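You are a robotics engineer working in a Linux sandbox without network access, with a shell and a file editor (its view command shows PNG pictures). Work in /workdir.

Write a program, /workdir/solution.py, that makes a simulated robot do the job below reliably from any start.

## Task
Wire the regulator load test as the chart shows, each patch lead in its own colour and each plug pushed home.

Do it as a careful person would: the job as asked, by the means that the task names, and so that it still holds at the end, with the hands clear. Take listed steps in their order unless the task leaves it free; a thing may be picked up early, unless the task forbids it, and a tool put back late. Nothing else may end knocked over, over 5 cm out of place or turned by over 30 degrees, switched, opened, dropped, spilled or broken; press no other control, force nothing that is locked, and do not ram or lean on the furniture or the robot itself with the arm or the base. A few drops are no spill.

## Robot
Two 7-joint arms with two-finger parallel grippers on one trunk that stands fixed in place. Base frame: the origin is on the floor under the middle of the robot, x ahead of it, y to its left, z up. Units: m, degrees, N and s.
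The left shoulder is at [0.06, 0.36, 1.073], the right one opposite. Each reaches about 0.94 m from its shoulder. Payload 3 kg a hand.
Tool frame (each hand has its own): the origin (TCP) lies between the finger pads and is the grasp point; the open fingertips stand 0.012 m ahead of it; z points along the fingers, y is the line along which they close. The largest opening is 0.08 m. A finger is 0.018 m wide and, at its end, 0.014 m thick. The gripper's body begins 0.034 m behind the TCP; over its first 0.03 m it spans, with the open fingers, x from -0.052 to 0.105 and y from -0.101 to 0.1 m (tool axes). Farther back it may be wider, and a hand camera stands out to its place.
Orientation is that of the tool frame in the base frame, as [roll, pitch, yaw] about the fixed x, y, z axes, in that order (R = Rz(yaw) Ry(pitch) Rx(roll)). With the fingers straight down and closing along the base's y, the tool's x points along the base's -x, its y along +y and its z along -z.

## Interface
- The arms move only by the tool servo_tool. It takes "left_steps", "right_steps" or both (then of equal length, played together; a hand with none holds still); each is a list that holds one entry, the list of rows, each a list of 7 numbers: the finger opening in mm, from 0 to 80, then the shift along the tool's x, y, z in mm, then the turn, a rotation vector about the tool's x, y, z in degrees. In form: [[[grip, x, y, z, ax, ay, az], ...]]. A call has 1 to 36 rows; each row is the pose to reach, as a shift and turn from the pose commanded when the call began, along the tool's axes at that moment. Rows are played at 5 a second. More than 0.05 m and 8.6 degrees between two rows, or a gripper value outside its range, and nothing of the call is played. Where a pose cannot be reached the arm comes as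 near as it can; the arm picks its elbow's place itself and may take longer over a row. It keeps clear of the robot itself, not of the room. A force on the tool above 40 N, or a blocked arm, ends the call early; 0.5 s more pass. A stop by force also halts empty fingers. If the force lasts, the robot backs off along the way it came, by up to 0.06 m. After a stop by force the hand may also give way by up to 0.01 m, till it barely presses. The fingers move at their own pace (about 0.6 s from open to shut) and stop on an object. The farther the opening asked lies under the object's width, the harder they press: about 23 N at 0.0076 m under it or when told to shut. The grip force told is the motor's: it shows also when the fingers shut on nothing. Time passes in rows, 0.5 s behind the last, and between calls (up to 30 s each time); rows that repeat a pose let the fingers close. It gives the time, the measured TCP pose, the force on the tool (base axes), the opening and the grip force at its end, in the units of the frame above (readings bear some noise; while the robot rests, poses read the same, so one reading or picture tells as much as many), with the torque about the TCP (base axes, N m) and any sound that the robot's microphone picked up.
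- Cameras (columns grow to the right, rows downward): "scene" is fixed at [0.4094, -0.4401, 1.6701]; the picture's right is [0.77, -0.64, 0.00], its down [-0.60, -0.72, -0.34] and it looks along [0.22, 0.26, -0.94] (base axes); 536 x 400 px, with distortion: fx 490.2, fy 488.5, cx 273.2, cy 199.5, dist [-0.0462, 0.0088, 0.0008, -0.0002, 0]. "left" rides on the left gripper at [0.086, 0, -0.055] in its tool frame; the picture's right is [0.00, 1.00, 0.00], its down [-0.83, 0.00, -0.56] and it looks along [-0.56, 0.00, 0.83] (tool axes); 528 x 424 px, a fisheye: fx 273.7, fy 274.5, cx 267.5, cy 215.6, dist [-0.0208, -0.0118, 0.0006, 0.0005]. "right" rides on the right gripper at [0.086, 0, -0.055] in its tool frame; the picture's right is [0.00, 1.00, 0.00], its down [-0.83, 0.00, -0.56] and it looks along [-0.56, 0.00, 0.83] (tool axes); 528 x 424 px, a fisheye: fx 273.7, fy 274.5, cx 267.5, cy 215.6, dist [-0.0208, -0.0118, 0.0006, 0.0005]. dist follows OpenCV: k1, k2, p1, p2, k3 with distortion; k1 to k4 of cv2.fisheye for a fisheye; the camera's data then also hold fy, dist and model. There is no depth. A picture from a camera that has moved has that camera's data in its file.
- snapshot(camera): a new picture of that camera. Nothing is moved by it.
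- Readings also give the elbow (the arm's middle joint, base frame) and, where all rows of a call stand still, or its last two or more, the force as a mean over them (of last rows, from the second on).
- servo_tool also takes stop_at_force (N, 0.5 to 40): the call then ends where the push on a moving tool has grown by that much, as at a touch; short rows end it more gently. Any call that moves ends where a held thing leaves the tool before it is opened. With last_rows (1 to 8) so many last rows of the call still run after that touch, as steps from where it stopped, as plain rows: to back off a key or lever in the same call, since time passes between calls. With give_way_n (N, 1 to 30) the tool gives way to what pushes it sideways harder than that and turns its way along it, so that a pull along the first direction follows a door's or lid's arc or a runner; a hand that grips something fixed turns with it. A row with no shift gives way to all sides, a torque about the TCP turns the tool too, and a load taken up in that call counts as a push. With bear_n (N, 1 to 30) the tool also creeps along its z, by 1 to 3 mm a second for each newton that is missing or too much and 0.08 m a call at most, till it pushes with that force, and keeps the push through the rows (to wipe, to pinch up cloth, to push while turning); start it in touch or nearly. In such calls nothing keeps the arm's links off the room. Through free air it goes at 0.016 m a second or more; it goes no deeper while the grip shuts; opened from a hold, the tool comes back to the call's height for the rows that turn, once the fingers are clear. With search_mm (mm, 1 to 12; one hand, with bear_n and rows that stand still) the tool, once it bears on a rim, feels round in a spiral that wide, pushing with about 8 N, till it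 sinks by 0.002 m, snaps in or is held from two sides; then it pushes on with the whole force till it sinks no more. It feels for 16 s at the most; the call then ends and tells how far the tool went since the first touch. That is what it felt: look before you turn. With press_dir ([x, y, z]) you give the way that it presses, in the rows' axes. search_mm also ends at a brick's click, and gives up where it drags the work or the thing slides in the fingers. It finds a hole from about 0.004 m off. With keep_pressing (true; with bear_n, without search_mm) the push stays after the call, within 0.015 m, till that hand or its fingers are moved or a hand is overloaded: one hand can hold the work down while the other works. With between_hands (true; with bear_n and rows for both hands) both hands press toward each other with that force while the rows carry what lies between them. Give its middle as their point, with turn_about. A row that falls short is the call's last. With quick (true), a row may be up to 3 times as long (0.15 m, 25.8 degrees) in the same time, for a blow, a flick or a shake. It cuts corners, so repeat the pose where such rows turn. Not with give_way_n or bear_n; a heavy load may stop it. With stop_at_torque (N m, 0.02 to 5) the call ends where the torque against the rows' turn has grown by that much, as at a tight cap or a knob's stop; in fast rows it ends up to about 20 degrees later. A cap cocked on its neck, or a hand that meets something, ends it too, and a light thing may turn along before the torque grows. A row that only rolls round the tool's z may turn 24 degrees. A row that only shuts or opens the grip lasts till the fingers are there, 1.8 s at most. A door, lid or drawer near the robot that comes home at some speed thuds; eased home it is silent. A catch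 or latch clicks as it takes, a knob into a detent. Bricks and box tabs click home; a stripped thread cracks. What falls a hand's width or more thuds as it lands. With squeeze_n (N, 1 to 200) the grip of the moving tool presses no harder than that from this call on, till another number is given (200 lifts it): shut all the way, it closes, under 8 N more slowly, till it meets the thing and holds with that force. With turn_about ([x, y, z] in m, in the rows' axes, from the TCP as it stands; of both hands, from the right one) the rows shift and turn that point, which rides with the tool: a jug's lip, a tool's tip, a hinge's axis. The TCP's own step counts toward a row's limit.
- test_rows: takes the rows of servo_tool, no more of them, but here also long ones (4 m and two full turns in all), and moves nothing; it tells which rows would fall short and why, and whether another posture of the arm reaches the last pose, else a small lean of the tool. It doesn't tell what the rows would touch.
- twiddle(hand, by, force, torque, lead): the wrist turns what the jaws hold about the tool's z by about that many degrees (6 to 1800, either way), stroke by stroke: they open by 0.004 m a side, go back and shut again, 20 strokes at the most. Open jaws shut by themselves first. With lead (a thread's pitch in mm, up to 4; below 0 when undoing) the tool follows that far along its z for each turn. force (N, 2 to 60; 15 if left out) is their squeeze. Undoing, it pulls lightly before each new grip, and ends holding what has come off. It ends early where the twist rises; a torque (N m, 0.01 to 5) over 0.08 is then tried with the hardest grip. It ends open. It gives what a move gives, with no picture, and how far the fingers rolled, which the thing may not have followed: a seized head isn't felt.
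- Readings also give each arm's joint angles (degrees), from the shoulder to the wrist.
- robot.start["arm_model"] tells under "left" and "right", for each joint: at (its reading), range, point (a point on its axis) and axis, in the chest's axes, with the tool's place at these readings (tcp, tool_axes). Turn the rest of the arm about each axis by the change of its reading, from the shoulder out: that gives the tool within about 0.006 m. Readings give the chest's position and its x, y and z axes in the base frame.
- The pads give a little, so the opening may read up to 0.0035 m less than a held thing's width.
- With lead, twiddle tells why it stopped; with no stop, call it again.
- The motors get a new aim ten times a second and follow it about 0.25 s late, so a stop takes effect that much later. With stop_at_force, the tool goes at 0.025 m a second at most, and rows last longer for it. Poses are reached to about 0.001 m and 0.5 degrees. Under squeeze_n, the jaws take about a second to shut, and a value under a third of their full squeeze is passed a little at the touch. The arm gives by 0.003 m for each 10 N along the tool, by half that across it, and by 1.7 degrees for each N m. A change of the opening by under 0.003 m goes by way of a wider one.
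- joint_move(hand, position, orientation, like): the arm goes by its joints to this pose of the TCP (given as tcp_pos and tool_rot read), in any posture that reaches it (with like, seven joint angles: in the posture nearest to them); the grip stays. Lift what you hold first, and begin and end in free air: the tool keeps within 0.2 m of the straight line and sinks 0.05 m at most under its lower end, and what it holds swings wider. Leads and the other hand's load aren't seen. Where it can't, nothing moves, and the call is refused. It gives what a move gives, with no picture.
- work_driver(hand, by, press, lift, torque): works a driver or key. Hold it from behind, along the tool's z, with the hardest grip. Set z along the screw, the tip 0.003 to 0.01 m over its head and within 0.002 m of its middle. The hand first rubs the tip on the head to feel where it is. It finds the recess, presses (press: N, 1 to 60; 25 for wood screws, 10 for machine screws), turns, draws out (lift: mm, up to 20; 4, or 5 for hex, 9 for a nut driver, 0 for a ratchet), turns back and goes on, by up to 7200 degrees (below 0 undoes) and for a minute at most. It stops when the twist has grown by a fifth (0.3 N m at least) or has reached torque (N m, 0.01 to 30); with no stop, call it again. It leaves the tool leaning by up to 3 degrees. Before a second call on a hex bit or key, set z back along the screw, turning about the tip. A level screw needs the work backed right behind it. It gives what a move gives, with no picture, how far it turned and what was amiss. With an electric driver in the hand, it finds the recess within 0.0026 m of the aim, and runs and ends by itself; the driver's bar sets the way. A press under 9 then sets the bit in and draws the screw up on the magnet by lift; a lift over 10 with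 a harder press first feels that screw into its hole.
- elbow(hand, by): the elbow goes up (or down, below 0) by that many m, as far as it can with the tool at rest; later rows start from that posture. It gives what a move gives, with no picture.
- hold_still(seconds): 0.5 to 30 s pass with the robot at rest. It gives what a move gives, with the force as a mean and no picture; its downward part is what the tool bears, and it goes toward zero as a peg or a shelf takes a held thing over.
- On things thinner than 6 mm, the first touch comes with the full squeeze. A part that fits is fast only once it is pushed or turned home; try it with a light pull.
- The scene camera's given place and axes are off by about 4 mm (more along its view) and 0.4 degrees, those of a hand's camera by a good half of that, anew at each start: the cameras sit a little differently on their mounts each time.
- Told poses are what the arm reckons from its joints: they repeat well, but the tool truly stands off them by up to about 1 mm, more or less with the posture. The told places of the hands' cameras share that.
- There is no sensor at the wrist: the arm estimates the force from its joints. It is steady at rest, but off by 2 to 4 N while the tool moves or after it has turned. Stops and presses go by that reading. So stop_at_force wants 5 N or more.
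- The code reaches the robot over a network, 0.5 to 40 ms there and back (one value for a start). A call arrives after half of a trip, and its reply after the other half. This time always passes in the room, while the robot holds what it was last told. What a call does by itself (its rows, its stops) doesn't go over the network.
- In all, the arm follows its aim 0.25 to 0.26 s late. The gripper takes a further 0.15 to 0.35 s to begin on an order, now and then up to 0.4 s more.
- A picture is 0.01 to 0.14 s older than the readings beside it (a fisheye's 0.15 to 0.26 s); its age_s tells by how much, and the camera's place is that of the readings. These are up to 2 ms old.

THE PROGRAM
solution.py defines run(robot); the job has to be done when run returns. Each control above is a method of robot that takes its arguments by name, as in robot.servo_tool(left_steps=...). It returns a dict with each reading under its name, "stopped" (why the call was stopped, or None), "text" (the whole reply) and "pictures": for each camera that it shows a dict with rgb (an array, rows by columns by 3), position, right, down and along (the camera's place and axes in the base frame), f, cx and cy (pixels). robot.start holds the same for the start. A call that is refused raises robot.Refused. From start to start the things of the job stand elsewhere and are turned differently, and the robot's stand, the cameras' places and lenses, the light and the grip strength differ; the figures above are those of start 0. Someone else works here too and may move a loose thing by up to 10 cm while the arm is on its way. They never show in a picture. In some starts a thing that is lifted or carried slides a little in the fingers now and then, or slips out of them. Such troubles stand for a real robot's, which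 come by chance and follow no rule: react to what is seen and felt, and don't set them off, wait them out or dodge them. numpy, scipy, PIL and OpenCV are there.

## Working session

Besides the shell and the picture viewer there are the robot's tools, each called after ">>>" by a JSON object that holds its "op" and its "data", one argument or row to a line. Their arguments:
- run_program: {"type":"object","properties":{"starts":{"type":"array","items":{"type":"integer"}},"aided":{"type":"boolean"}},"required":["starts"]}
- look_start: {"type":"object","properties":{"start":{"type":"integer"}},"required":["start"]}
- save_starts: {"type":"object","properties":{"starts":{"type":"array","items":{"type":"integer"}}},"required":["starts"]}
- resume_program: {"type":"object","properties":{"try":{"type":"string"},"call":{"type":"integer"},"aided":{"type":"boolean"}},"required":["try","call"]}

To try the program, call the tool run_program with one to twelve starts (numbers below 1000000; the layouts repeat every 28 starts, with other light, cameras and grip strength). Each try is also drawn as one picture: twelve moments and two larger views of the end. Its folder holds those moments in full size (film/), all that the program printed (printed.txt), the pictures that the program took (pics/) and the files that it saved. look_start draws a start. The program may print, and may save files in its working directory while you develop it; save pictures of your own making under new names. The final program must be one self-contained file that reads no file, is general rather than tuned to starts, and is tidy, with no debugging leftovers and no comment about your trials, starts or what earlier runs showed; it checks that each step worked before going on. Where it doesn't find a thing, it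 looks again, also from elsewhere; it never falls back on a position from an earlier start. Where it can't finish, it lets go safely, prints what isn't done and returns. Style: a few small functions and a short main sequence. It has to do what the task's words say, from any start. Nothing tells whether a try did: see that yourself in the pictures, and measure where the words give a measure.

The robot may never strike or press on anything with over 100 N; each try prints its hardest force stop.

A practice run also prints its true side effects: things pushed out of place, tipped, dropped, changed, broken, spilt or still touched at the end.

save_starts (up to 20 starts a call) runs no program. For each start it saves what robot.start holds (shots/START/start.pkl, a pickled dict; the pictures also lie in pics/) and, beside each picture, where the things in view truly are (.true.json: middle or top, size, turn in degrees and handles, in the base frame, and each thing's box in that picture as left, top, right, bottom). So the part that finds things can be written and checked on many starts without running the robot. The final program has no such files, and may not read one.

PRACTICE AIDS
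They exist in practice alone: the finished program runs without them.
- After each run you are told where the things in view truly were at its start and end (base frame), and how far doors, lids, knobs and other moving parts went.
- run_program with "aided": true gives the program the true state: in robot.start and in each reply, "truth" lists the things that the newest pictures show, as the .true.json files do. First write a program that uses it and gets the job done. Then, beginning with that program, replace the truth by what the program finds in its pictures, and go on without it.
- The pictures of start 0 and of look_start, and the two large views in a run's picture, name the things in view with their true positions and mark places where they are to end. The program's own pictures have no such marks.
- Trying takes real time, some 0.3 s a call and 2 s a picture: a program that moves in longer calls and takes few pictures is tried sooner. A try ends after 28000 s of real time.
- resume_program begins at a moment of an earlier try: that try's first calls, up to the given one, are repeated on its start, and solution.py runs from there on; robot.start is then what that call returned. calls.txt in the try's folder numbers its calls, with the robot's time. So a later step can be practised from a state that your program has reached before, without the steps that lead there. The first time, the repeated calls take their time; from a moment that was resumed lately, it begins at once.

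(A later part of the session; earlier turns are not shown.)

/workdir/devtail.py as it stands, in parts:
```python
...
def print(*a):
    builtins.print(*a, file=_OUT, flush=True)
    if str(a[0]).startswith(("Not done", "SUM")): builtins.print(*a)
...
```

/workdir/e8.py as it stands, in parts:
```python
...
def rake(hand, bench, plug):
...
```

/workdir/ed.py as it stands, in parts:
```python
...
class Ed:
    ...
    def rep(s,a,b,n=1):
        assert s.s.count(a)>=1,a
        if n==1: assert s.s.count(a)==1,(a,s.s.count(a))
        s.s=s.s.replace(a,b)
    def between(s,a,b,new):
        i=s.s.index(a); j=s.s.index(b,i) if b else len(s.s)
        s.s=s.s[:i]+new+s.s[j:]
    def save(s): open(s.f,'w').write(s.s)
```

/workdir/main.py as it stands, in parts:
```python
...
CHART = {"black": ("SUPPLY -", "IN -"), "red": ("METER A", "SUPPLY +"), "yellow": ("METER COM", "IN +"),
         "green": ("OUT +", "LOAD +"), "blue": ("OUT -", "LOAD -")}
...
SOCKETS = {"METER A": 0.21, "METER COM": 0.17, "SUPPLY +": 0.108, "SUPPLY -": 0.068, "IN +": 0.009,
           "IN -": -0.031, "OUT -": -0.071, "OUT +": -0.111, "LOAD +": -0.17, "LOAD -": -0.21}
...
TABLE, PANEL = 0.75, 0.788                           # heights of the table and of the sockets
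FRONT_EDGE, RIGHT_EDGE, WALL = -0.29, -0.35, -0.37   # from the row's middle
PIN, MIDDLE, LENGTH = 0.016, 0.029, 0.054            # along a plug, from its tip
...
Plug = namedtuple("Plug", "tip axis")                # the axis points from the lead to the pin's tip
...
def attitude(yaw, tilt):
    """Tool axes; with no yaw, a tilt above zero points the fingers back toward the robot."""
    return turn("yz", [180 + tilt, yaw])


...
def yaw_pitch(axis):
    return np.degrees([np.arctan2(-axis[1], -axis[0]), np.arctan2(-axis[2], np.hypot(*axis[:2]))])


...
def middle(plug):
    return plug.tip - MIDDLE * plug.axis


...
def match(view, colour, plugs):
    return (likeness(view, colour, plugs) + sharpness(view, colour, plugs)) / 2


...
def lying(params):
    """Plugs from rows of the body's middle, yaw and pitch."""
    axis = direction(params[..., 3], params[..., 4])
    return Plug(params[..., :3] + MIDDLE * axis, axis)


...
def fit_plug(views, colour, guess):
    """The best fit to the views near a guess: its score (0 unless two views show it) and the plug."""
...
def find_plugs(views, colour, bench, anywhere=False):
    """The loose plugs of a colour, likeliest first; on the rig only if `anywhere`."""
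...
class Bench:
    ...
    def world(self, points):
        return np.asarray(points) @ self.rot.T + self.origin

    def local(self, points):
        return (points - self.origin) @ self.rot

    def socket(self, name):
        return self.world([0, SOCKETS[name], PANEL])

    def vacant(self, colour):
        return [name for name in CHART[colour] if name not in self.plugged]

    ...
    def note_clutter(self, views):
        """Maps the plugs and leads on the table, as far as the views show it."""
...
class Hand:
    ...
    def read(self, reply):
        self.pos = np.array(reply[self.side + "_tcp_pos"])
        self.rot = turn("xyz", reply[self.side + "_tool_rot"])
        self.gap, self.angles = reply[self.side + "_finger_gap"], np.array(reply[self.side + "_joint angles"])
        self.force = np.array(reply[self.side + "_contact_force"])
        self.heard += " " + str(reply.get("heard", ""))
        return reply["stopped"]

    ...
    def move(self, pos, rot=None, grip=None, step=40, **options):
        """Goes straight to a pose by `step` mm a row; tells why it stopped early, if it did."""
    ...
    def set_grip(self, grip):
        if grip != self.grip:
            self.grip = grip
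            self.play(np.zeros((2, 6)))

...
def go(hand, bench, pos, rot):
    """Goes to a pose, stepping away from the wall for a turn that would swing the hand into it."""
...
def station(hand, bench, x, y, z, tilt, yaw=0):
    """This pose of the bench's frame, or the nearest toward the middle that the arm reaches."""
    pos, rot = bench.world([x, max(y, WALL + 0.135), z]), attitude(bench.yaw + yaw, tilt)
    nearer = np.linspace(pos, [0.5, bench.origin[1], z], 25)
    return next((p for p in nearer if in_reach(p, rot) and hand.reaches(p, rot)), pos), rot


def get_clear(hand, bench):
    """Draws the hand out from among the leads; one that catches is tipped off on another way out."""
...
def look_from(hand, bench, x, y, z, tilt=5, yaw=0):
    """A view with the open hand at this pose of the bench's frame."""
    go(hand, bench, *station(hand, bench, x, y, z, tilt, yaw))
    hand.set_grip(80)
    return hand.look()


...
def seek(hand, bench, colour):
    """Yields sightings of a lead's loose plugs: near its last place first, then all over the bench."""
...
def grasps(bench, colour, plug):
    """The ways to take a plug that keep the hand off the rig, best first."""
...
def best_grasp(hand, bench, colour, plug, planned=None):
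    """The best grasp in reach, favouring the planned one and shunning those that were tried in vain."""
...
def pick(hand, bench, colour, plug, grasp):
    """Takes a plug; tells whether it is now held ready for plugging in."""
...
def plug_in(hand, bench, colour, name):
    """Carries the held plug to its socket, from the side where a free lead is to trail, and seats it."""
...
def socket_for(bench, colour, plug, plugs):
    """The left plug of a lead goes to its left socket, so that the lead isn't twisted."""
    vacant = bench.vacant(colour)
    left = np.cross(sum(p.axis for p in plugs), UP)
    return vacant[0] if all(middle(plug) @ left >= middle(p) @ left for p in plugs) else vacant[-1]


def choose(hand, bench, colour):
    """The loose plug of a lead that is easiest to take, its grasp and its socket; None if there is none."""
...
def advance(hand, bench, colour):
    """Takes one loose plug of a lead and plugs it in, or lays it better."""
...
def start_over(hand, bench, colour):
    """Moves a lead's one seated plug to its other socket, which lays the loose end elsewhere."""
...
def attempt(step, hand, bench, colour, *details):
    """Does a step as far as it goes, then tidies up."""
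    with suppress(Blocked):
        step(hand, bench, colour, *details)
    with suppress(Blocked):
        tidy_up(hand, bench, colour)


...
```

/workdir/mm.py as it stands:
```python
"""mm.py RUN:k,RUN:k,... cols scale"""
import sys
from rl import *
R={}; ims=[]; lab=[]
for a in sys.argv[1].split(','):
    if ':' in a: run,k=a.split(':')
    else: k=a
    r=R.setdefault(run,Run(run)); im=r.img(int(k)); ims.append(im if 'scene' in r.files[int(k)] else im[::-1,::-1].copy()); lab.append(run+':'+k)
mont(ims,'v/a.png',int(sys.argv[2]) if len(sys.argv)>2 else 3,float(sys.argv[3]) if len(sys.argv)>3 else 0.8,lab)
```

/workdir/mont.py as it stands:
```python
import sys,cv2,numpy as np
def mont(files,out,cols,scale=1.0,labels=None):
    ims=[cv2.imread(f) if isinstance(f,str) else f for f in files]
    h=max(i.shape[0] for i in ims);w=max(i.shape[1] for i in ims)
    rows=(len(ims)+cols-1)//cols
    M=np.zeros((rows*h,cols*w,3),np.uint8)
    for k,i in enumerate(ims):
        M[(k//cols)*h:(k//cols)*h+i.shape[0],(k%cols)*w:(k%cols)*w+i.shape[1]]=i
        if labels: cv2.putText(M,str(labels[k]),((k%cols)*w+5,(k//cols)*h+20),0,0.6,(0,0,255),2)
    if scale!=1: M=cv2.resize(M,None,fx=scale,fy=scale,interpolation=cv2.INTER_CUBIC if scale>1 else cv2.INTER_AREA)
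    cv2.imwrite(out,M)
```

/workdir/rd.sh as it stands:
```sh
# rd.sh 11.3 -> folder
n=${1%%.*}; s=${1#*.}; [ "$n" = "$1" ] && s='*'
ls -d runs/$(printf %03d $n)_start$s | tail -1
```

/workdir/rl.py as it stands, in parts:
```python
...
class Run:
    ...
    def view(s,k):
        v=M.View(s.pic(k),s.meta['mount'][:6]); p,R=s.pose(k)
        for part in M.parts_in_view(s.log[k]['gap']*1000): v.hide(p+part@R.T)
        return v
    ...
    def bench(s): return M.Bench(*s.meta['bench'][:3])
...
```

```bash
cd /workdir && cat > t21.py <<'EOF'
import numpy as np, main as M
from main import *
from rl import Run
M.print=lambda *a:None
for a,colour in (('30.108','black'),('31.108','black'),('32.128','black'),('33.151','blue')):
    r=Run(a); b=r.bench()
    V=[r.view(k) for k in range(8)]
    T=sorted([t for t in r.log[0]['truth'] if t['name']==colour+' patch plug'],key=lambda t:t['centre'][2]); t=T[0]
    name=min(SOCKETS,key=lambda n:np.linalg.norm(b.socket(n)-T[1]['centre'])); b.plugged={name}
    best=max((fit_plug(V,colour,lying(np.r_[t['centre'],y,90-t['tilt']])) for y in (t['yaw']+90,t['yaw']+110,t['yaw']+70)),key=lambda f:f[0]); s,p=best
    P=Plug(p.tip[None],p.axis[None])
    b.note_clutter(V[:2])
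    g=grasps(b,colour,p)
    print(a,name,(b.local(np.array(t['centre']))-[0,SOCKETS[name],0]).round(3),t['yaw']+90,90-t['tilt'],'fit %.2f'%s,((p.tip-0.027*p.axis-t['centre'])*1000).round(),yaw_pitch(p.axis).round(),'grasps',len(g),g and round(g[0].cost,1))
    print('   ',[round(float(match(v,colour,P)[0]),2) for v in V])
    for sub in ((0,1),(2,3),(3,7),(3,6),(2,6),(3,4),(4,6),(0,1,3),(0,1,6),(0,1,3,4),(0,1,2,3),(0,1,6,7)):
        out=find_plugs([V[i] for i in sub],colour,b,len(sub)>2 or sub!=(0,1)); print('    ',sub,[(((q.tip-0.027*q.axis-t['centre'])*1000).round().tolist(),yaw_pitch(q.axis).round().tolist(), round(float(fit_plug([V[i] for i in sub],colour,q)[0]),2)) for q in out])
EOF
python3 t21.py; python3 mm.py 30.108:0,3,4,32.128:0,3,4,33.151:0,3,4,31.108:9,12,13 3 1
```

```text
30.108 SUPPLY - [-0.041 -0.031  0.769] -26.0 43 fit 0.52 [ 2. -1. -0.] [-32.  39.] grasps 38 2.2
    [0.42, 0.47, 0.54, 0.63, 0.47, 0.51, 0.54, 0.55]
     (0, 1) []
     (2, 3) []
     (3, 7) [([-0.0, -4.0, -12.0], [-55.0, 6.0], 0.53)]
     (3, 6) [([1.0, -1.0, -8.0], [-36.0, 23.0], 0.6)]
     (2, 6) [([2.0, 1.0, 1.0], [-29.0, 42.0], 0.56)]
     (3, 4) [([2.0, -1.0, -1.0], [-31.0, 39.0], 0.56)]
     (4, 6) [([3.0, -1.0, 0.0], [-31.0, 36.0], 0.54)]
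     (0, 1, 3) []
     (0, 1, 6) []
     (0, 1, 3, 4) [([2.0, -1.0, -1.0], [-31.0, 38.0], 0.5)]
     (0, 1, 2, 3) []
     (0, 1, 6, 7) []
31.108 IN - [-0.034  0.006  0.767] -58.0 35 fit 0.56 [ 1. -0. -2.] [-70.  30.] grasps 0 []
    [0.39, 0.4, 0.72, 0.61, 0.47, 0.47, 0.65, 0.76]
     (0, 1) []
     (2, 3) [([2.0, -1.0, 1.0], [-67.0, 38.0], 0.69)]
     (3, 7) [([2.0, -1.0, 1.0], [-67.0, 39.0], 0.72)]
     (3, 6) [([2.0, -1.0, 0.0], [-69.0, 34.0], 0.65)]
     (2, 6) [([2.0, -0.0, -1.0], [-71.0, 32.0], 0.69)]
     (3, 4) [([34.0, 184.0, 31.0], [-90.0, 44.0], 0.65)]
     (4, 6) [([4.0, -3.0, 5.0], [-72.0, 23.0], 0.57)]
     (0, 1, 3) []
     (0, 1, 6) []
     (0, 1, 3, 4) []
     (0, 1, 2, 3) []
     (0, 1, 6, 7) []
32.128 SUPPLY - [-0.037  0.003  0.758] 69.0 11 fit 0.65 [-1.  2. -0.] [79.  6.] grasps 0 []
    [0.56, 0.55, 0.68, 0.71, 0.64, 0.64, 0.69, 0.73]
     (0, 1) []
     (2, 3) [([-1.0, 2.0, 2.0], [77.0, 17.0], 0.72)]
     (3, 7) [([-1.0, 2.0, 1.0], [78.0, 14.0], 0.72)]
     (3, 6) [([6.0, -3.0, 58.0], [70.0, 54.0], 0.7)]
     (2, 6) [([-2.0, 2.0, 2.0], [77.0, 17.0], 0.72)]
     (3, 4) [([-86.0, 296.0, 21.0], [54.0, -30.0], 0.61)]
     (4, 6) [([37.0, 98.0, 32.0], [-74.0, 56.0], 0.65)]
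     (0, 1, 3) []
     (0, 1, 6) [([-2.0, 2.0, 0.0], [79.0, 5.0], 0.61)]
     (0, 1, 3, 4) [([-1.0, 1.0, 0.0], [79.0, 6.0], 0.62)]
     (0, 1, 2, 3) [([-1.0, 2.0, -0.0], [78.0, 5.0], 0.63)]
     (0, 1, 6, 7) [([-1.0, 2.0, -0.0], [78.0, 4.0], 0.64)]
33.151 OUT - [-0.039 -0.008  0.756] -85.0 0 fit 0.73 [ 0. -0.  0.] [-84.  -0.] grasps 0 []
    [0.77, 0.76, 0.77, 0.72, 0.69, 0.65, 0.72, 0.76]
     (0, 1) [([-0.0, -0.0, 1.0], [-86.0, 3.0], 0.77)]
     (2, 3) [([0.0, -0.0, 1.0], [-84.0, -6.0], 0.74)]
     (3, 7) [([0.0, -0.0, 1.0], [-84.0, -5.0], 0.74)]
     (3, 6) [([0.0, 0.0, 0.0], [-84.0, -0.0], 0.72)]
     (2, 6) [([1.0, 0.0, 2.0], [-85.0, -9.0], 0.75)]
     (3, 4) [([1.0, -1.0, 8.0], [-84.0, 7.0], 0.72)]
     (4, 6) [([0.0, 0.0, 0.0], [-84.0, -1.0], 0.71)]
     (0, 1, 3) [([-0.0, -0.0, 1.0], [-85.0, 1.0], 0.75)]
     (0, 1, 6) [([0.0, 0.0, 1.0], [-84.0, -0.0], 0.75)]
     (0, 1, 3, 4) [([0.0, -0.0, 1.0], [-85.0, 1.0], 0.74)]
     (0, 1, 2, 3) [([0.0, -0.0, 0.0], [-84.0, -1.0], 0.75)]
     (0, 1, 6, 7) [([0.0, -0.0, 0.0], [-83.0, -1.0], 0.75)]
```

View /workdir/v/a.png

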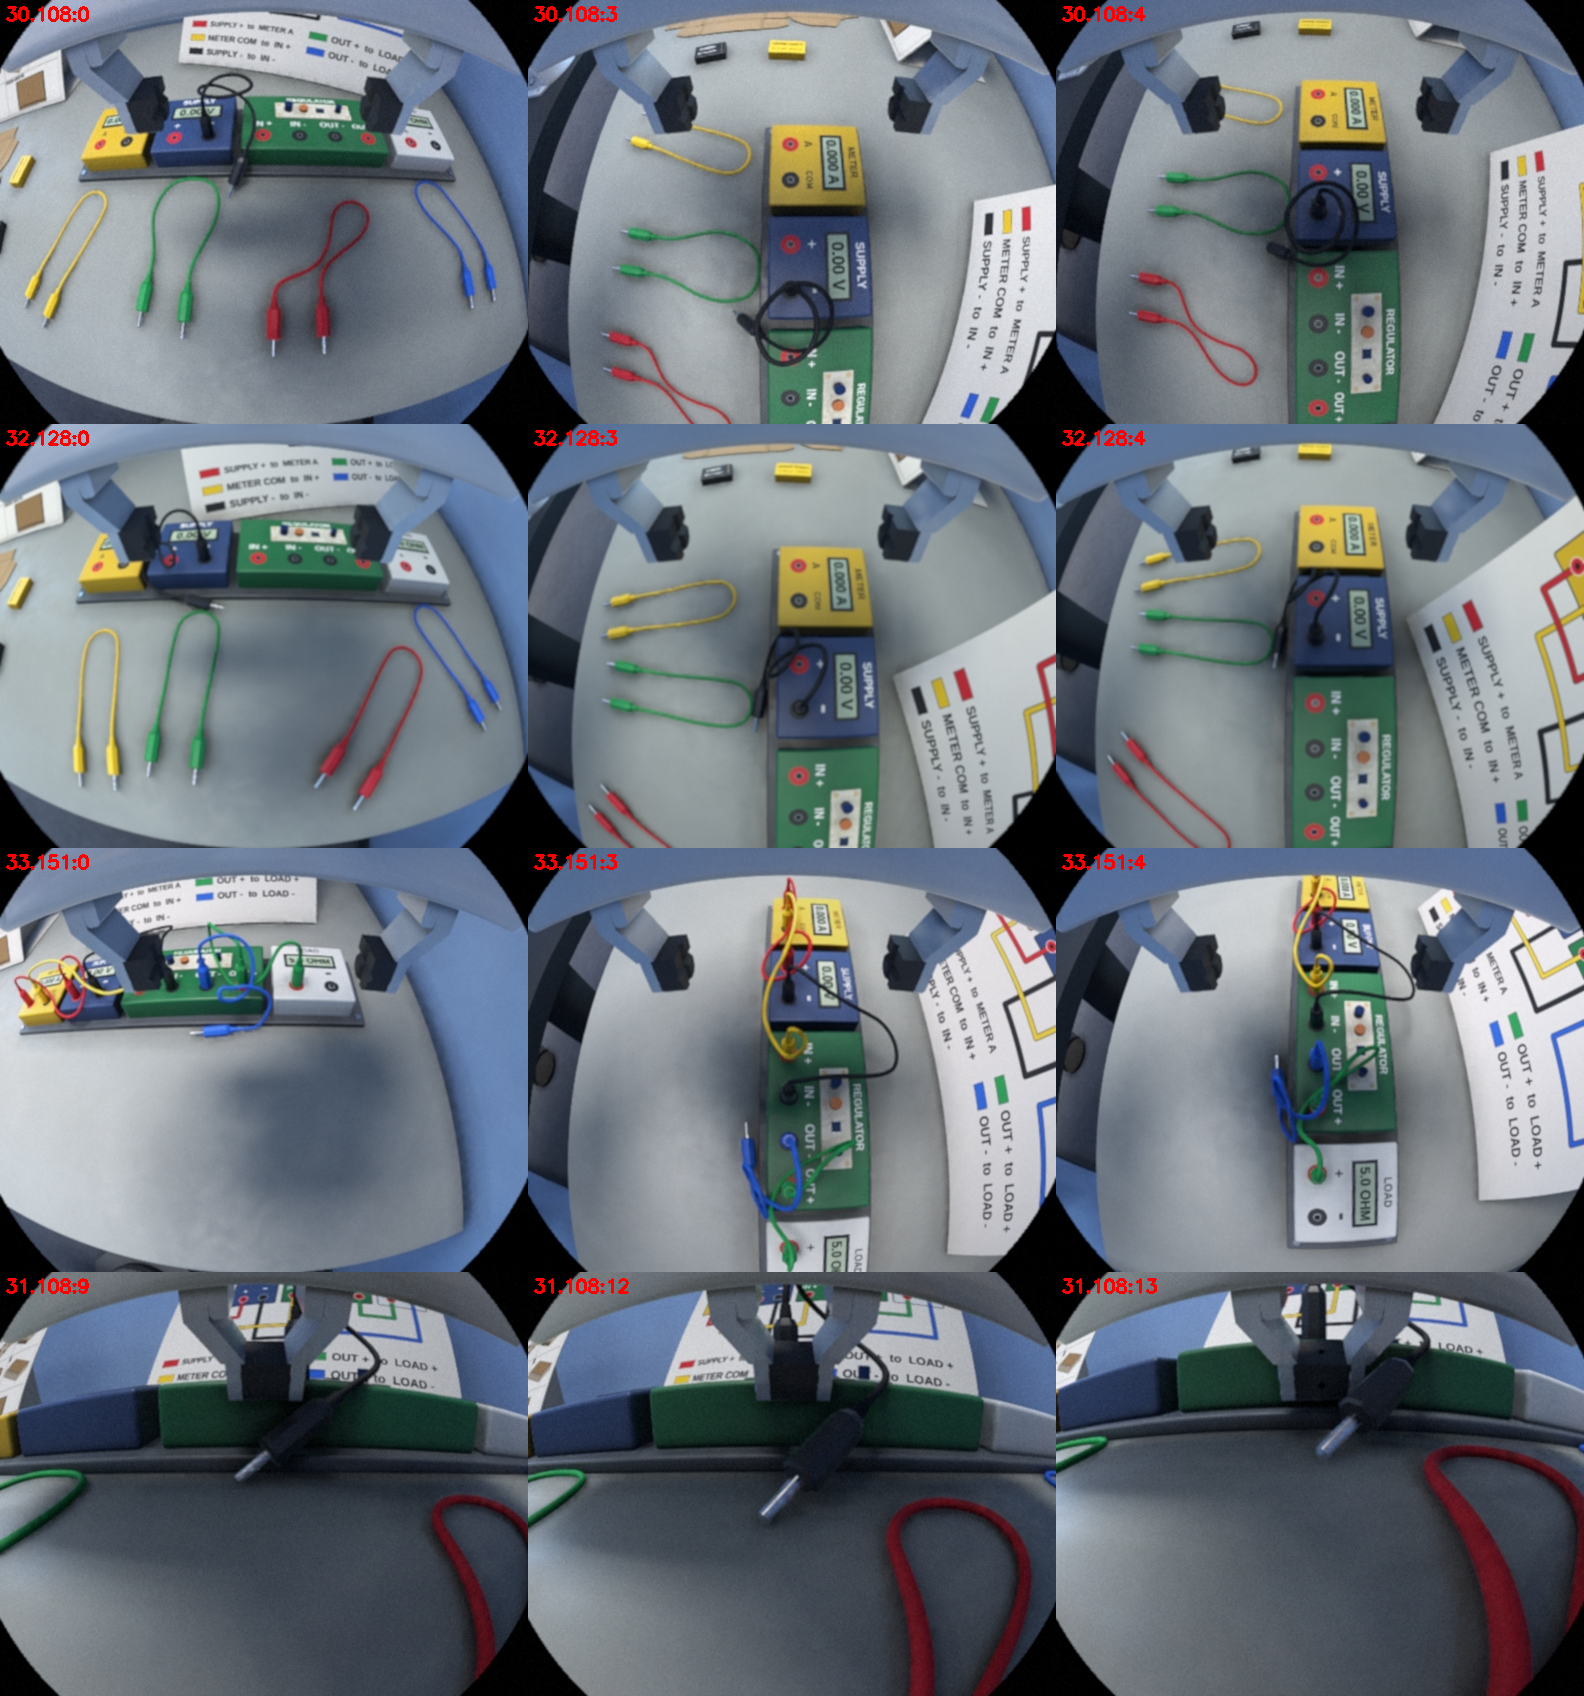

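```bash
cd /workdir && cat at.py; W=330 python3 at.py 26.151 all | cut -c1-330
```

```text
"""at.py RUN [all|a-b] : one line per (failed) attempt."""
import sys,re,os
def attempts(run):
    d=os.popen('sh rd.sh %s'%run).read().strip(); out=[]; cur=[]; snap=0; s0=0
    def nums(l): return re.findall(r'-?\d+\.?\d*(?:e-?\d+)?',l)
    for l in open(d+'/log.txt'):
        l=l.rstrip(); w=l.split()
        if not w: continue
        if l.startswith('    #'):
            if w[1]=='snap': snap=int(w[2])
            else:
                if 'pop' in w: cur.append('POP')
                if 'thud' in l: cur.append('THUD')
                if 'stopped' in l and not re.search('as much as was asked|search_mm',l): cur.append('STOP'+w[0]+':'+l.split('hand):')[-1][:28].strip().replace(' ','_'))
            continue
        if w[0]=='==':
            out.append((w[-1]=='True',f'[{s0}-{snap}] {w[1][:3]} '+' '.join(cur))); cur=[]; s0=snap+1
        elif 'ranked' in w:
            m=re.findall(r'\(\[(.*?)\], \[(.*?)\]\)',l)
            cur.append('R'+''.join('(%s;%s)'%(','.join(str(round(float(x)*1000)) for x in a.split(',')),','.join(str(round(float(x))) for x in b.split(','))) for a,b in m))
        elif w[0]=='grasp': cur.append('G%s/g%s/l%s/t%s'%(w[2][:-1],w[-5],w[-3],w[-1]))
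        elif w[0]=='close': cur.append('C'+w[2][1:])
        elif w[0]=='TRUE' and w[1] in('close','held'):
            n=nums(l); cur.append('e(%s;p%d/%s)'%(','.join(str(round(float(x))) for x in n[:3]),round(float(n[3])),n[4]))
        elif w[0]=='lay': cur.append('lay')
        elif w[0]=='held':
            n=nums(l); cur.append('H%s(%s)/%s(%s)'%(n[0][1:4],n[1],n[5][1:4],n[8]))
        elif w[0]=='pecks': cur.append('pk'+','.join(nums(l)))
        elif w[0] in('searched','straighten'): cur.append(w[0][:3]+w[1])
        elif w[0]=='pushed': n=nums(l); cur.append('push%s:%s:%s%s'%(n[0],n[1],round(float(n[4])),'S'*('snap' in l)))
        elif w[0]=='BLOCKED': cur.append('BLOCKED:'+'>'.join(re.findall(r"'(\w+)'",l)[-3:]))
        elif w[0]=='seating': cur.append('%s:%s/%s/%s'%(w[1][:3],w[2][1:],w[3][:3],w[4]))
        elif w[0] not in('cand','TRUE','calib','SUM'): cur.append(re.sub(r'np.float64|\s+','',l)[:40])
    out.append((False,f'[{s0}-{snap}] end '+' '.join(cur)))
    return out
if __name__=='__main__':
  for run in sys.argv[1].split(','):
    print('---',run); prev=None
    for k,(ok,t) in enumerate(attempts(run)):
        a=sys.argv[2] if len(sys.argv)>2 else ''
        if '-' in a:
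            x,y=map(int,a.split('-')); show=x<=k<=y
        else: show=a=='all' or not ok or re.search('POP|THUD|STOP|CAUGHT|BLOCKED',t)
        if show: print(k,'+' if ok else '-',t[:int(os.environ.get('W',330))])
--- 26.151
0 + [0-12] bla R(-232,30,756;7,-1)(-238,74,756;6,1) G0.0/g22/l41/t50 C.72 e(0,1,0;p0/0) G-0.7/g22/l40/t50 H.62(-0.3)/.56(3.7) e(0,1,0;p90/89) pk1.5,1.3,-0.0 push10:15.9:22S bla:.74/-/-0.6
1 + [13-18] bla R(-118,-52,759;39,-2) G0.6/g22/l72/t20 C.6 e(0,2,0;p4/6) G-0.1/g22/l66/t20 lay H.61(0.7)/.55(3.9) e(2,1,0;p90/81) pk0.5,0.3,0.5,0.7,0.3,5.5 str-6.9 push8:16.2:18S bla:.74/-/-0.4
2 + [19-24] red R(-181,-57,756;-5,-1)(-188,-102,756;-12,-1) G0.0/g22/l41/t50 C.77 e(0,0,0;p0/0) G-0.7/g22/l40/t50 H.48(-0.9)/.42(3.2) e(0,1,0;p90/89) pk1.2,1.1,-0.3 push7:15.6:20S red:.67/-/-0.8
3 + [25-30] red R(-128,14,756;28,-1) G0.4/g22/l61/t30 C.77 e(0,1,0;p0/0) G-0.3/g22/l60/t30 lay H.45(1.8)/.38(17.6) e(0,1,0;p90/89) pk7.3 push6:15.8:18S red:.67/-/-1.0
4 + [31-36] yel R(-175,173,756;7,-1)(-181,217,757;6,-3) G0.0/g22/l41/t50 C.75 e(-1,0,0;p0/0) G-0.7/g22/l40/t50 H.53(-0.4)/.47(3.8) e(0,1,0;p90/88) pk1.7,1.4,-0.2 push7:15.8:17S yel:.68/-/0.0
5 + [37-42] yel R(-148,-57,757;21,3) G0.2/g22/l47/t40 C.77 e(-1,1,0;p7/4) G-0.6/g22/l43/t40 lay H.51(-1.1)/.45(0.5) e(-1,1,0;p88/89) pk0.4,-0.0,6.5 push6:15.4:17S yel:.49/-/1.2
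6 - [43-46] gre R(-139,113,756;2,-2)(-148,88,755;-11,-1) G5.1/g65/l84/t10 C.75 e(1,1,0;p0/0) G4.1/g65/l90/t0 STOP#429:the_force_on_the_tool_passe
7 + [47-52] gre R(-137,119,757;8,-2)(-149,88,756;-9,-1) G1.7/g22/l52/t40 C.76 e(1,0,0;p0/0) G1.3/g22/l50/t40 lay H.48(4.8)/.41(-3.1) e(1,1,0;p88/86) pk6.3 push8:15.6:17S gre:.61/-/1.4
8 + [53-58] gre R(-152,-107,756;-3,0) G0.2/g22/l50/t40 C.76 e(1,1,0;p0/2) G-0.5/g22/l50/t40 lay H.51(1.4)/.45(1.7) e(0,2,0;p88/87) pk5.5 push10:15.9:23S gre:.64/-/1.0
9 + [59-64] blu R(-107,-191,756;1,-1)(-105,-235,756;1,0) G0.4/g22/l61/t30 C.76 e(0,1,0;p0/0) G-0.3/g22/l60/t30 lay H.54(2.0)/.47(4.1) e(-1,1,0;p90/89) pk6.9 push9:16.5:20S blu:.66/-/0.2
10 - [65-78] blu R R(7,-97,816;-120,71) R R(17,-97,806;-136,71) R R(8,-100,815;-173,75) R R(8,-97,812;-135,73) POP H.44(-0.3)/.45(12.3) e(-4,1,1;p78/89) pk0.0,0.1,0.1,0.0,0.0,0.1,0.1,2.1 sea7.3 str6.7 push7:14.7:16S blu:.62/-/-0.2
11 - [79-88] blu R R(-10,-259,766;6,28) R R(-10,-259,765;6,27) R(-16,-255,763;115,19) G6.3/g33/l-79/t10 C.37
12 - [89-93] blu R R(26,-260,800;171,41) G1.3/g26/l38/t10 C.42
13 - [94-105] blu R R R R R(-26,-247,767;89,34) G5.0/g22/l-56/t0 C.5 e(-6,12,13;p45/-3) G1.2/g26/l54/t-10 C.7 e(0,1,-1;p8/8)
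14 - [106-107] blu POP H.55(-0.4)/.55(5.6) e(-1,1,0;p90/90) pk7.0 push7:15.8:18S blu:.69/-/-0.4
15 - [108-121] blu R(-42,-81,762;-98,20) R(-39,-82,758;-84,1) R(-39,-81,756;-85,1) R(-39,-81,758;-84,0) R(-37,-84,757;-90,4) R(-38,-81,759;-86,-2) R(-40,-81,758;-93,11) R(-39,-81,758;-84,1) POP H.55(-0.6)/.54(1.7) e(0,1,1;p90/90) pk5.3 push7:15.8:20S blu:.66/-/-0.4
16 - [122-135] blu R(-38,-201,760;-99,16) R(-36,-202,757;-89,2) R(-41,-201,763;-104,22) R(-37,-202,757;-89,2) R(-36,-201,758;-95,11) R(-35,-204,757;-90,3) R(-40,-200,762;-105,20) R(-36,-203,757;-90,3) POP H.56(0.3)/.56(3.1) e(0,1,0;p87/90) pk6.8 push9:16.0:22S blu:.7/-/-0.2
17 - [136-149] blu R(-44,-83,758;-85,9) R(-44,-83,757;-80,3) R(-43,-83,757;-81,3) R(-43,-83,757;-80,2) R(-41,-86,756;-80,0) R(-42,-83,757;-80,3) R(-44,-83,758;-88,11) R(-44,-83,758;-79,0) POP H.56(-0.4)/.55(-0.6) e(0,1,1;p90/90) pk6.9 push7:15.5:17S blu:.66/-/-0.6
18 - [150-163] blu R(-36,-194,757;-94,5) R(-36,-194,756;-90,1) R(-36,-194,757;-94,5) R(-36,-195,757;-91,2) R(-35,-197,757;-92,3) R(-35,-197,756;-91,2) R(-37,-194,758;-92,3) R(-35,-196,756;-91,2) POP H.54(0.1)/.54(4.2) e(-1,2,0;p86/90) pk1.1,-0.0 sea9.7 push9:15.7:21S blu:.69/-/-0.2
19 - [164-177] blu R(-40,-79,760;-96,16) R(-39,-79,758;-86,2) R(-38,-78,756;-84,-1) R(-39,-79,758;-85,1) R(-37,-80,758;-92,8) R(-38,-79,758;-87,-1) R(-39,-78,758;-93,10) R(-39,-79,758;-85,0) POP H.57(-0.6)/.56(0.0) e(0,1,0;p90/90) pk6.9 push10:15.6:21S blu:.65/-/-0.2
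20 - [178-191] blu R(-38,-195,759;-101,15) R(-36,-195,756;-91,1) R(-37,-195,759;-100,14) R(-36,-195,757;-90,1) R(-35,-197,757;-92,4) R(-35,-197,757;-91,3) R(-36,-196,757;-92,2) R(-36,-196,756;-91,2) POP H.55(-0.3)/.55(4.4) e(1,1,0;p90/90) pk6.7 push8:16.0:19S blu:.7/-/-0.2
21 - [192-211] end bla:.62/-/-0.8 bla:.77/-/-0.6 red:.61/-/-0.2 red:.64/-/-0.2 yel:.51/-/-0.6 yel:.64/-/-0.6 gre:.5/-/1.8 gre:.64/-/1.6 blu:.69/-/0.2 R(-46,-72,756;-80,1) R(-46,-72,756;-78,-1) R(-46,-72,757;-81,3) R(-46,-72,756;-78,-1) R(-46,-73,757;-77,-2) R(-45,-73,756;-78,-2) R(-46,-73,757;-76,-2) R(-46,-72,757;-78,-1) POP H.
```

```bash
cd /workdir && cat > t22.py <<'EOF'
"""grasp cost vs outcome"""
import glob,re
rows=[]
for d in sorted(glob.glob('runs/02[0-6]_*')):
    try: txt=open(d+'/log.txt').read()
    except: continue
    parts=re.split(r'(^==.*$)',txt,flags=re.M)
    for i in range(0,len(parts)-1,2):
        seg,end=parts[i],parts[i+1]
        g=re.findall(r'grasp cost ([-\d.]+) \[(.*?)\] gap (\d+) lean (-?\d+) tilt (-?\d+)',seg)
        if not g: continue
        c=float(g[0][0])
        if c<1.5: continue
        rk=re.findall(r'ranked (\[\(.*)',seg)
        held='  lay' in seg or 'held fit' in seg
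        rows.append((c,d[5:].replace('_start','.'),i//2,end.split()[1],g[-1][0],g[-1][2:],len(g),'HELD' if held else '-',end.split()[-1],'40N' if 'limit at 40' in seg else '',rk[-1][:50] if rk else ''))
for r in sorted(rows): print(*r)
EOF
python3 t22.py | cut -c1-170
```

```text
1.51 021.14 13 blue 0.90 ('22', '120', '-30') 2 HELD False  [([-0.088, -0.232, 0.756], [-33.0, 2.0]), ([-0.071
1.51 022.26 9 green 1.25 ('22', '100', '-10') 2 HELD True  [([-0.136, 0.092, 0.756], [13.0, -2.0]), ([-0.163,
1.58 022.26 8 green 1.23 ('22', '70', '20') 2 - False  [([-0.163, 0.095, 0.757], [30.0, 1.0]), ([-0.137, 
1.6 022.24 15 black 0.87 ('26', '75', '-20') 2 HELD True  [([-0.05, 0.077, 0.767], [-34.0, 31.0])]
1.61 021.15 4 red 0.52 ('22', '49', '30') 2 HELD True  [([-0.174, 0.113, 0.759], [-15.0, 10.0])]
1.67 020.7 6 red 1.67 ('27', '45', '40') 1 - False  
1.7 021.11 10 blue 0.98 ('27', '84', '-20') 2 HELD True  [([-0.047, -0.123, 0.765], [-27.0, 24.0])]
1.76 021.14 11 green 1.19 ('22', '70', '20') 2 HELD True  [([-0.11, -0.19, 0.756], [-100.0, -1.0])]
1.76 026.135 3 red 1.05 ('22', '90', '0') 2 - False  [([-0.146, -0.101, 0.756], [-10.0, -1.0]), ([-0.16
1.77 026.151 7 green 1.33 ('22', '50', '40') 2 HELD True  [([-0.137, 0.119, 0.757], [8.0, -2.0]), ([-0.149, 
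1.84 020.5 6 yellow 1.82 ('25', '47', '-10') 2 HELD True  
1.88 020.8 6 green 1.95 ('22', '61', '30') 3 - False  
1.91 026.135 4 red 1.85 ('22', '60', '30') 2 HELD True  [([-0.163, -0.083, 0.757], [3.0, -2.0]), ([-0.145,
1.93 021.10 13 blue 1.93 ('22', '86', '-30') 1 - False  [([-0.107, -0.302, 0.756], [-37.0, 1.0]), ([-0.092
1.97 021.16 6 black 1.65 ('18', '110', '-20') 2 HELD True  [([-0.059, -0.01, 0.756], [49.0, -1.0])]
2.08 026.145 5 yellow 0.73 ('21', '52', '-10') 2 HELD True  [([-0.038, 0.023, 0.772], [30.0, 46.0])]
2.13 022.26 4 yellow 1.80 ('18', '70', '20') 2 HELD True  [([-0.086, 0.255, 0.756], [-2.0, -2.0]), ([-0.096,
2.2 026.128 6 black 2.12 ('33', '97', '-30') 3 HELD True  [([-0.053, -0.005, 0.762], [50.0, 18.0])]
2.21 021.10 17 blue 2.21 ('30', '86', '-40') 1 - False  [([-0.107, -0.302, 0.756], [-37.0, 0.0]), ([-0.091
2.22 021.10 15 blue 2.20 ('22', '100', '-10') 2 - False  [([-0.107, -0.302, 0.756], [-37.0, 3.0]), ([-0.092
2.3 021.10 16 blue 2.30 ('22', '55', '0') 1 - False  [([-0.107, -0.302, 0.756], [-37.0, 2.0]), ([-0.092
2.38 026.152 9 blue 1.68 ('32', '86', '-30') 2 HELD True  [([-0.048, -0.079, 0.765], [54.0, 29.0])]
2.39 021.16 1 black 2.39 ('32', '90', '-30') 1 - False  [([-0.041, 0.009, 0.765], [40.0, 27.0])]
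2.44 022.14 1 black 0.85 ('22', '34', '40') 2 HELD True  [([-0.129, 0.105, 0.758], [-20.0, 13.0])]
2.51 020.9 11 green 3.12 ('27', '80', '10') 2 HELD False  
2.51 022.10 7 green 1.87 ('27', '50', '40') 2 HELD True  [([-0.16, -0.292, 0.756], [30.0, 1.0])]
2.55 020.12 26 green 2.57 ('34', '90', '0') 2 HELD False  
2.55 026.128 13 green 2.72 ('22', '120', '-30') 2 HELD False 40N [([-0.185, 0.1, 0.757], [-56.0, -3.0]), ([-0.191, 
2.58 020.9 8 yellow 2.57 ('34', '90', '0') 2 HELD False  
2.62 021.17 2 red 3.01 ('22', '80', '10') 2 HELD True  [([-0.117, -0.095, 0.756], [41.0, -1.0]), ([-0.106
2.64 020.9 19 green 3.16 ('22', '106', '-20') 2 HELD True  
2.66 020.12 14 blue 2.63 ('23', '71', '0') 3 - False  
2.68 020.10 7 green 3.01 ('27', '80', '10') 2 HELD False  
2.68 020.2 12 green 2.57 ('34', '90', '0') 2 HELD True  
2.74 020.12 32 blue 2.76 ('27', '118', '-10') 2 HELD True  
2.77 022.25 3 red 2.12 ('18', '56', '20') 2 HELD True  [([-0.141, 0.028, 0.759], [32.0, 15.0])]
2.82 021.15 9 blue 2.21 ('27', '90', '0') 2 HELD True  [([-0.151, -0.261, 0.756], [33.0, -0.0]), ([-0.174
2.82 026.145 2 red 1.82 ('27', '84', '10') 2 HELD True  [([-0.191, -0.101, 0.756], [93.0, 2.0]), ([-0.209,
2.83 022.23 2 red 2.46 ('23', '40', '50') 2 HELD True  [([-0.162, -0.078, 0.756], [6.0, 0.0]), ([-0.149, 
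2.85 020.10 23 blue 2.85 ('27', '117', '-30') 1 - False 40N 
2.87 020.10 10 blue 2.87 ('27', '117', '-30') 1 - False 40N 
2.89 022.26 5 yellow 2.16 ('35', '78', '-40') 2 HELD True  [([-0.037, 0.017, 0.772], [46.0, 41.0])]
2.91 020.10 24 blue 2.91 ('27', '118', '-30') 1 - False 40N 
2.99 020.10 29 blue 2.99 ('27', '119', '-30') 1 - False 40N 
2.99 021.12 4 yellow 2.51 ('27', '40', '50') 2 HELD True  [([-0.174, 0.238, 0.756], [-37.0, 0.0]), ([-0.183,
3.01 020.10 34 blue 3.07 ('27', '110', '-20') 2 HELD True  
3.05 026.135 10 blue 2.01 ('23', '80', '10') 2 HELD True  [([-0.089, -0.2, 0.756], [3.0, -2.0]), ([-0.081, -
3.06 020.10 11 blue 3.06 ('27', '118', '-30') 1 - False 40N 
3.07 020.10 30 blue 3.07 ('27', '119', '-30') 1 - False 40N 
3.12 020.10 20 blue 3.12 ('27', '119', '-30') 1 - False 40N 
3.14 020.10 31 blue 3.14 ('27', '117', '-30') 1 - False  
3.15 026.135 2 red 3.89 ('34', '50', '40') 2 - False  [([-0.161, -0.089, 0.757], [9.0, 0.0]), ([-0.149, 
3.2 020.10 26 blue 3.20 ('27', '108', '-20') 1 - False 40N 
3.21 020.10 21 blue 3.21 ('27', '108', '-20') 1 - False  
3.23 020.10 12 blue 3.23 ('27', '108', '-20') 1 - False 40N 
3.25 020.10 18 blue 3.25 ('27', '109', '-20') 1 - False 40N 
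3.28 020.10 14 blue 3.28 ('27', '110', '-20') 1 - False 40N 
3.33 020.12 6 green 3.09 ('18', '109', '-30') 2 HELD True  
3.34 026.108 2 black 3.34 ('32', '67', '-10') 1 - False  [([-0.005, -0.072, 0.794], [166.0, 29.0])]
3.37 026.128 1 black 3.37 ('42', '84', '-20') 1 - False  [([-0.035, 0.01, 0.769], [47.0, 19.0])]
3.45 020.12 4 yellow 4.13 ('34', '40', '50') 2 HELD True  
3.45 026.128 3 black 3.45 ('30', '33', '-10') 1 - False  [([-0.05, 0.054, 0.775], [-152.0, 58.0])]
3.58 021.15 3 red 2.14 ('33', '52', '10') 2 HELD False  [([0.021, 0.125, 0.803], [134.0, 27.0])]
3.62 022.14 5 yellow 3.04 ('27', '120', '-30') 2 HELD True  [([-0.076, 0.042, 0.756], [-61.0, 1.0])]
3.64 021.11 7 green 3.25 ('34', '50', '40') 2 HELD True  [([-0.138, 0.104, 0.757], [8.0, -3.0]), ([-0.149, 
4.05 022.19 5 yellow 14.24 ('18', '120', '-30') 2 HELD True  [([-0.089, 0.061, 0.76], [-54.0, 3.0])]
4.08 021.14 3 red 3.39 ('43', '89', '-20') 2 HELD False  [([-0.165, 0.156, 0.759], [4.0, 15.0])]
4.13 026.152 4 yellow 3.62 ('34', '42', '50') 2 HELD True  [([-0.174, 0.238, 0.756], [-37.0, 0.0]), ([-0.183,
4.23 021.16 4 black 3.29 ('58', '89', '-30') 2 - False  [([-0.051, -0.016, 0.759], [62.0, 13.0])]
4.24 020.4 12 green 4.25 ('34', '40', '50') 2 HELD True  
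4.27 022.25 5 yellow 3.70 ('45', '80', '0') 2 HELD True  [([-0.124, 0.024, 0.759], [25.0, 6.0])]
4.3 020.2 3 black 5.02 ('65', '90', '0') 3 - False 40N 
4.3 021.12 10 blue 3.86 ('43', '95', '-30') 2 HELD False  [([-0.056, -0.112, 0.76], [62.0, 16.0])]
4.52 022.25 6 green 3.74 ('18', '-60', '-30') 2 HELD False  [([-0.14, -0.047, 0.755], [174.0, 0.0]), ([-0.115,
4.59 021.14 7 green 4.07 ('45', '90', '0') 2 - False 40N [([-0.162, 0.109, 0.756], [27.0, -1.0]), ([-0.149,
4.7 020.4 11 green 4.90 ('34', '40', '50') 3 - False  
4.77 021.12 9 blue 3.28 ('58', '90', '-30') 2 - False  [([-0.053, -0.112, 0.76], [72.0, 16.0])]
5.07 026.151 13 blue 1.27 ('26', '54', '-10') 2 - False  [([-0.026, -0.247, 0.767], [89.0, 34.0])]
5.17 026.151 6 green 4.19 ('65', '90', '0') 2 - False 40N [([-0.139, 0.113, 0.756], [2.0, -2.0]), ([-0.148, 
5.19 026.128 11 green 4.19 ('65', '90', '0') 2 - False 40N [([-0.198, 0.088, 0.756], [-22.0, -1.0]), ([-0.197
5.31 020.4 23 blue 5.31 ('65', '90', '0') 1 - False  
5.33 020.10 32 blue 6.64 ('45', '90', '0') 2 HELD False  
5.37 026.128 16 blue 3.73 ('45', '95', '-10') 2 HELD True  [([-0.159, -0.286, 0.756], [27.0, -0.0]), ([-0.175
5.39 020.9 5 red 5.33 ('65', '80', '10') 2 HELD True  
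5.44 020.4 16 blue 5.44 ('65', '90', '0') 1 - False  
5.46 020.4 20 blue 5.46 ('65', '91', '0') 1 - False  
5.57 020.9 10 green 5.29 ('65', '90', '0') 2 - False  
5.58 020.4 17 blue 5.58 ('65', '90', '0') 1 - False  
5.6 020.10 28 blue 5.60 ('27', '118', '-30') 1 - False 40N 
5.77 020.4 18 blue 5.77 ('65', '91', '0') 1 - False  
5.85 020.4 21 blue 5.85 ('65', '91', '0') 1 - False  
5.9 020.2 1 black 3.47 ('34', '80', '10') 2 - False  
5.98 021.10 18 blue 4.67 ('45', '90', '0') 2 HELD False  [([-0.107, -0.302, 0.756], [-37.0, 2.0])]
6.37 020.4 22 blue 6.37 ('65', '90', '0') 1 - False  
6.38 026.151 11 blue 6.38 ('33', '-79', '10') 1 - False  [([-0.016, -0.255, 0.763], [115.0, 19.0])]
6.41 020.4 14 blue 6.41 ('65', '90', '0') 1 - False 40N 
6.92 020.4 15 blue 7.33 ('64', '40', '40') 2 - False  
7.12 020.12 25 green 7.76 ('65', '60', '30') 2 HELD False  
7.41 026.108 3 black 7.41 ('57', '40', '-40') 1 - False  [([-0.045, -0.03, 0.768], [-105.0, 34.0])]
7.74 026.126 9 blue 7.33 ('61', '-80', '-10') 2 HELD False  [([-0.059, -0.167, 0.756], [-106.0, 1.0])]
8.4 020.2 2 black 7.23 ('64', '66', '10') 2 - False  
```

```bash
cd /workdir && sed -i 's/for sub in ((0,1),(2,3).*/for sub,anyw in (((2,6),0),((2,3),0),((3,7),0),((3,6),0),((0,1,2,6),1)):/; s/len(sub)>2 or sub!=(0,1)/anyw/' t21.py && python3 t21.py; grep -rh -i "hardest" runs/026_*/*.txt | head -20; ls runs/026_start151; cat ed.py
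```

```text
30.108 SUPPLY - [-0.041 -0.031  0.769] -26.0 43 fit 0.52 [ 2. -1. -0.] [-32.  39.] grasps 38 2.2
    [0.42, 0.47, 0.54, 0.63, 0.47, 0.51, 0.54, 0.55]
     (2, 6) [([2.0, 1.0, 2.0], [-29.0, 43.0], 0.56)]
     (2, 3) [([2.0, -0.0, 0.0], [-30.0, 41.0], 0.59)]
     (3, 7) [([2.0, -1.0, -0.0], [-31.0, 40.0], 0.59)]
     (3, 6) [([1.0, -1.0, -6.0], [-35.0, 26.0], 0.6)]
     (0, 1, 2, 6) []
31.108 IN - [-0.034  0.006  0.767] -58.0 35 fit 0.56 [ 2. -0. -2.] [-70.  30.] grasps 0 []
    [0.39, 0.4, 0.72, 0.61, 0.48, 0.47, 0.65, 0.76]
     (2, 6) [([2.0, -1.0, -1.0], [-71.0, 32.0], 0.69)]
     (2, 3) [([2.0, -1.0, 1.0], [-67.0, 38.0], 0.69)]
     (3, 7) [([2.0, -1.0, 1.0], [-67.0, 39.0], 0.72)]
     (3, 6) [([2.0, -1.0, 0.0], [-69.0, 34.0], 0.65)]
     (0, 1, 2, 6) []
32.128 SUPPLY - [-0.037  0.003  0.758] 69.0 11 fit 0.65 [-1.  2. -0.] [79.  6.] grasps 0 []
    [0.56, 0.55, 0.68, 0.71, 0.65, 0.65, 0.69, 0.73]
     (2, 6) [([-1.0, 2.0, 2.0], [77.0, 18.0], 0.72)]
     (2, 3) [([-1.0, 2.0, 2.0], [77.0, 17.0], 0.72)]
     (3, 7) [([-1.0, 2.0, 0.0], [78.0, 13.0], 0.72)]
     (3, 6) [([-0.0, 1.0, 9.0], [74.0, 34.0], 0.74)]
     (0, 1, 2, 6) [([-1.0, 2.0, 0.0], [77.0, 4.0], 0.63)]
33.151 OUT - [-0.039 -0.008  0.756] -85.0 0 fit 0.73 [ 0. -0.  0.] [-84.  -0.] grasps 0 []
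    [0.77, 0.76, 0.77, 0.72, 0.69, 0.65, 0.72, 0.76]
     (2, 6) [([1.0, 0.0, 2.0], [-85.0, -8.0], 0.75)]
     (2, 3) [([0.0, -0.0, 2.0], [-84.0, -6.0], 0.74)]
     (3, 7) [([0.0, -0.0, 1.0], [-84.0, -4.0], 0.74)]
     (3, 6) [([0.0, 0.0, 0.0], [-84.0, -1.0], 0.72)]
     (0, 1, 2, 6) [([0.0, 0.0, 0.0], [-83.0, -1.0], 0.76)]
calls.txt
film
film.png
log.pkl
log.txt
pics
printed.txt
solution.py
"""Small editing helpers for main.py."""
class Ed:
    def __init__(s,f='main.py'): s.f=f; s.s=open(f).read()
    def rep(s,a,b,n=1):
        assert s.s.count(a)>=1,a
        if n==1: assert s.s.count(a)==1,(a,s.s.count(a))
        s.s=s.s.replace(a,b)
    def between(s,a,b,new):
        i=s.s.index(a); j=s.s.index(b,i) if b else len(s.s)
        s.s=s.s[:i]+new+s.s[j:]
    def save(s): open(s.f,'w').write(s.s)
```

```bash
cd /workdir && cat > p1.py <<'EOF'
from ed import Ed
e=Ed()
e.rep('''        views.append(look_from(hand, bench, -0.02, y, 0.99, 15))
        yield find_plugs(views, colour, bench, anywhere=True)
''','''        above = [look_from(hand, bench, back, y + side, 0.96, 15, 90) for back, side in ((0.03, 0.13), (0, 0.06))]
        yield find_plugs(above, colour, bench)
        yield find_plugs(views + above, colour, bench, anywhere=True)
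''')
e.rep('''    if score < 0.44:
''','''    if score + bench.credit(colour, middle(plug)) < 0.44:
''')
e.rep('''    def credit(self, colour, place):''','''    def at_foot(self, place):
        """Whether a place is close before the rig, where the fingers have little room."""
        x, y, z = self.local(place)
        return -0.06 < x < -0.025 and abs(y) < 0.25 and z < TABLE + 0.025

    def credit(self, colour, place):''')
e.between('def choose(hand, bench, colour):','def start_over(','''def advance(hand, bench, colour):
    """Takes the loose plug of a lead that is easiest to take and plugs it in, or lays it better."""
    for plugs in seek(hand, bench, colour):
        options = [(plug, grasp, socket_for(bench, colour, plug, plugs))
                   for plug in plugs if (grasp := best_grasp(hand, bench, colour, plug))]
        print(colour, "ranked", [(bench.local(middle(p)).round(3).tolist(), yaw_pitch(p.axis).round().tolist()) for p in plugs])  # DEV
        if plugs and bench.at_foot(middle(plugs[0])) and all(grasp.cost > 3 for _, grasp, _ in options):
            return rake(hand, bench, plugs[0])
        if options:
            plug, grasp, name = min(options, key=lambda option: option[1].cost + 2 * abs(SOCKETS[option[2]]))
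            bench.last_seen[colour] = middle(plug)
            return pick(hand, bench, colour, plug, grasp) and plug_in(hand, bench, colour, name)
    return start_over(hand, bench, colour)


''')
e.rep('''def clear_places(bench, colour, plug):''','''def rake(hand, bench, plug):
    """Draws a plug away from the rig's foot with the edge of the shut fingers."""
    rot, y = attitude(bench.yaw, -35), max(bench.local(plug.tip - PIN * plug.axis)[1], WALL + 0.125)
    start, *stroke = [bench.world([x, y, TABLE + z]) - rot @ [0.009, 0, 0.012] for x, z in (
        (-0.11, 0.07), (-0.037, 0.028), (-0.036, 0.007), (-0.046, 0.007), (-0.09, 0.007))]
    print("  rake")  # DEV
    go(hand, bench, *station(hand, bench, -0.13, y, 0.92, -10))
    hand.set_grip(4)
    go(hand, bench, start, rot)
    for pos in stroke:
        hand.move(pos, rot, step=2.5, stop_at_force=10)


def clear_places(bench, colour, plug):''')
e.save()
EOF
python3 p1.py && cat > e9.py <<'EOF'
def experiment(robot, hand, bench, info):
    name = info["name"]; colour = next(c for c in CHART if name in CHART[c]); bench.plugged = bench.plugged - set(CHART[colour]) | {name}
    bench.last_seen[colour] = bench.socket(name)
    get_clear(hand, bench)
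    for k in range(6):
        if not bench.vacant(colour): break
        attempt(advance, hand, bench, colour)
        print("==", colour, sorted(bench.plugged), not bench.vacant(colour))
EOF
grep -h SUM runs/03[0-3]*/printed.txt | grep ":"; head -3 runs/033*/calls.txt | cut -c1-200
```

```text
SUM 26.108:12
SUM 26.108:26
SUM 26.128:33
SUM 26.151:107
1 3.3 s servo_tool
2 5.5 s joint_move
3 6.6 s hold_still
```

```bash
cd /workdir && python3 mkx.py e9.py 26.108:12,26.108:26,26.128:33,26.151:107,26.151:121,26.128:12,26.151:64
```

```text
026_start108 call 83
026_start108 call 160
026_start128 call 207
026_start151 call 890
026_start151 call 969
026_start128 call 99
026_start151 call 607
```

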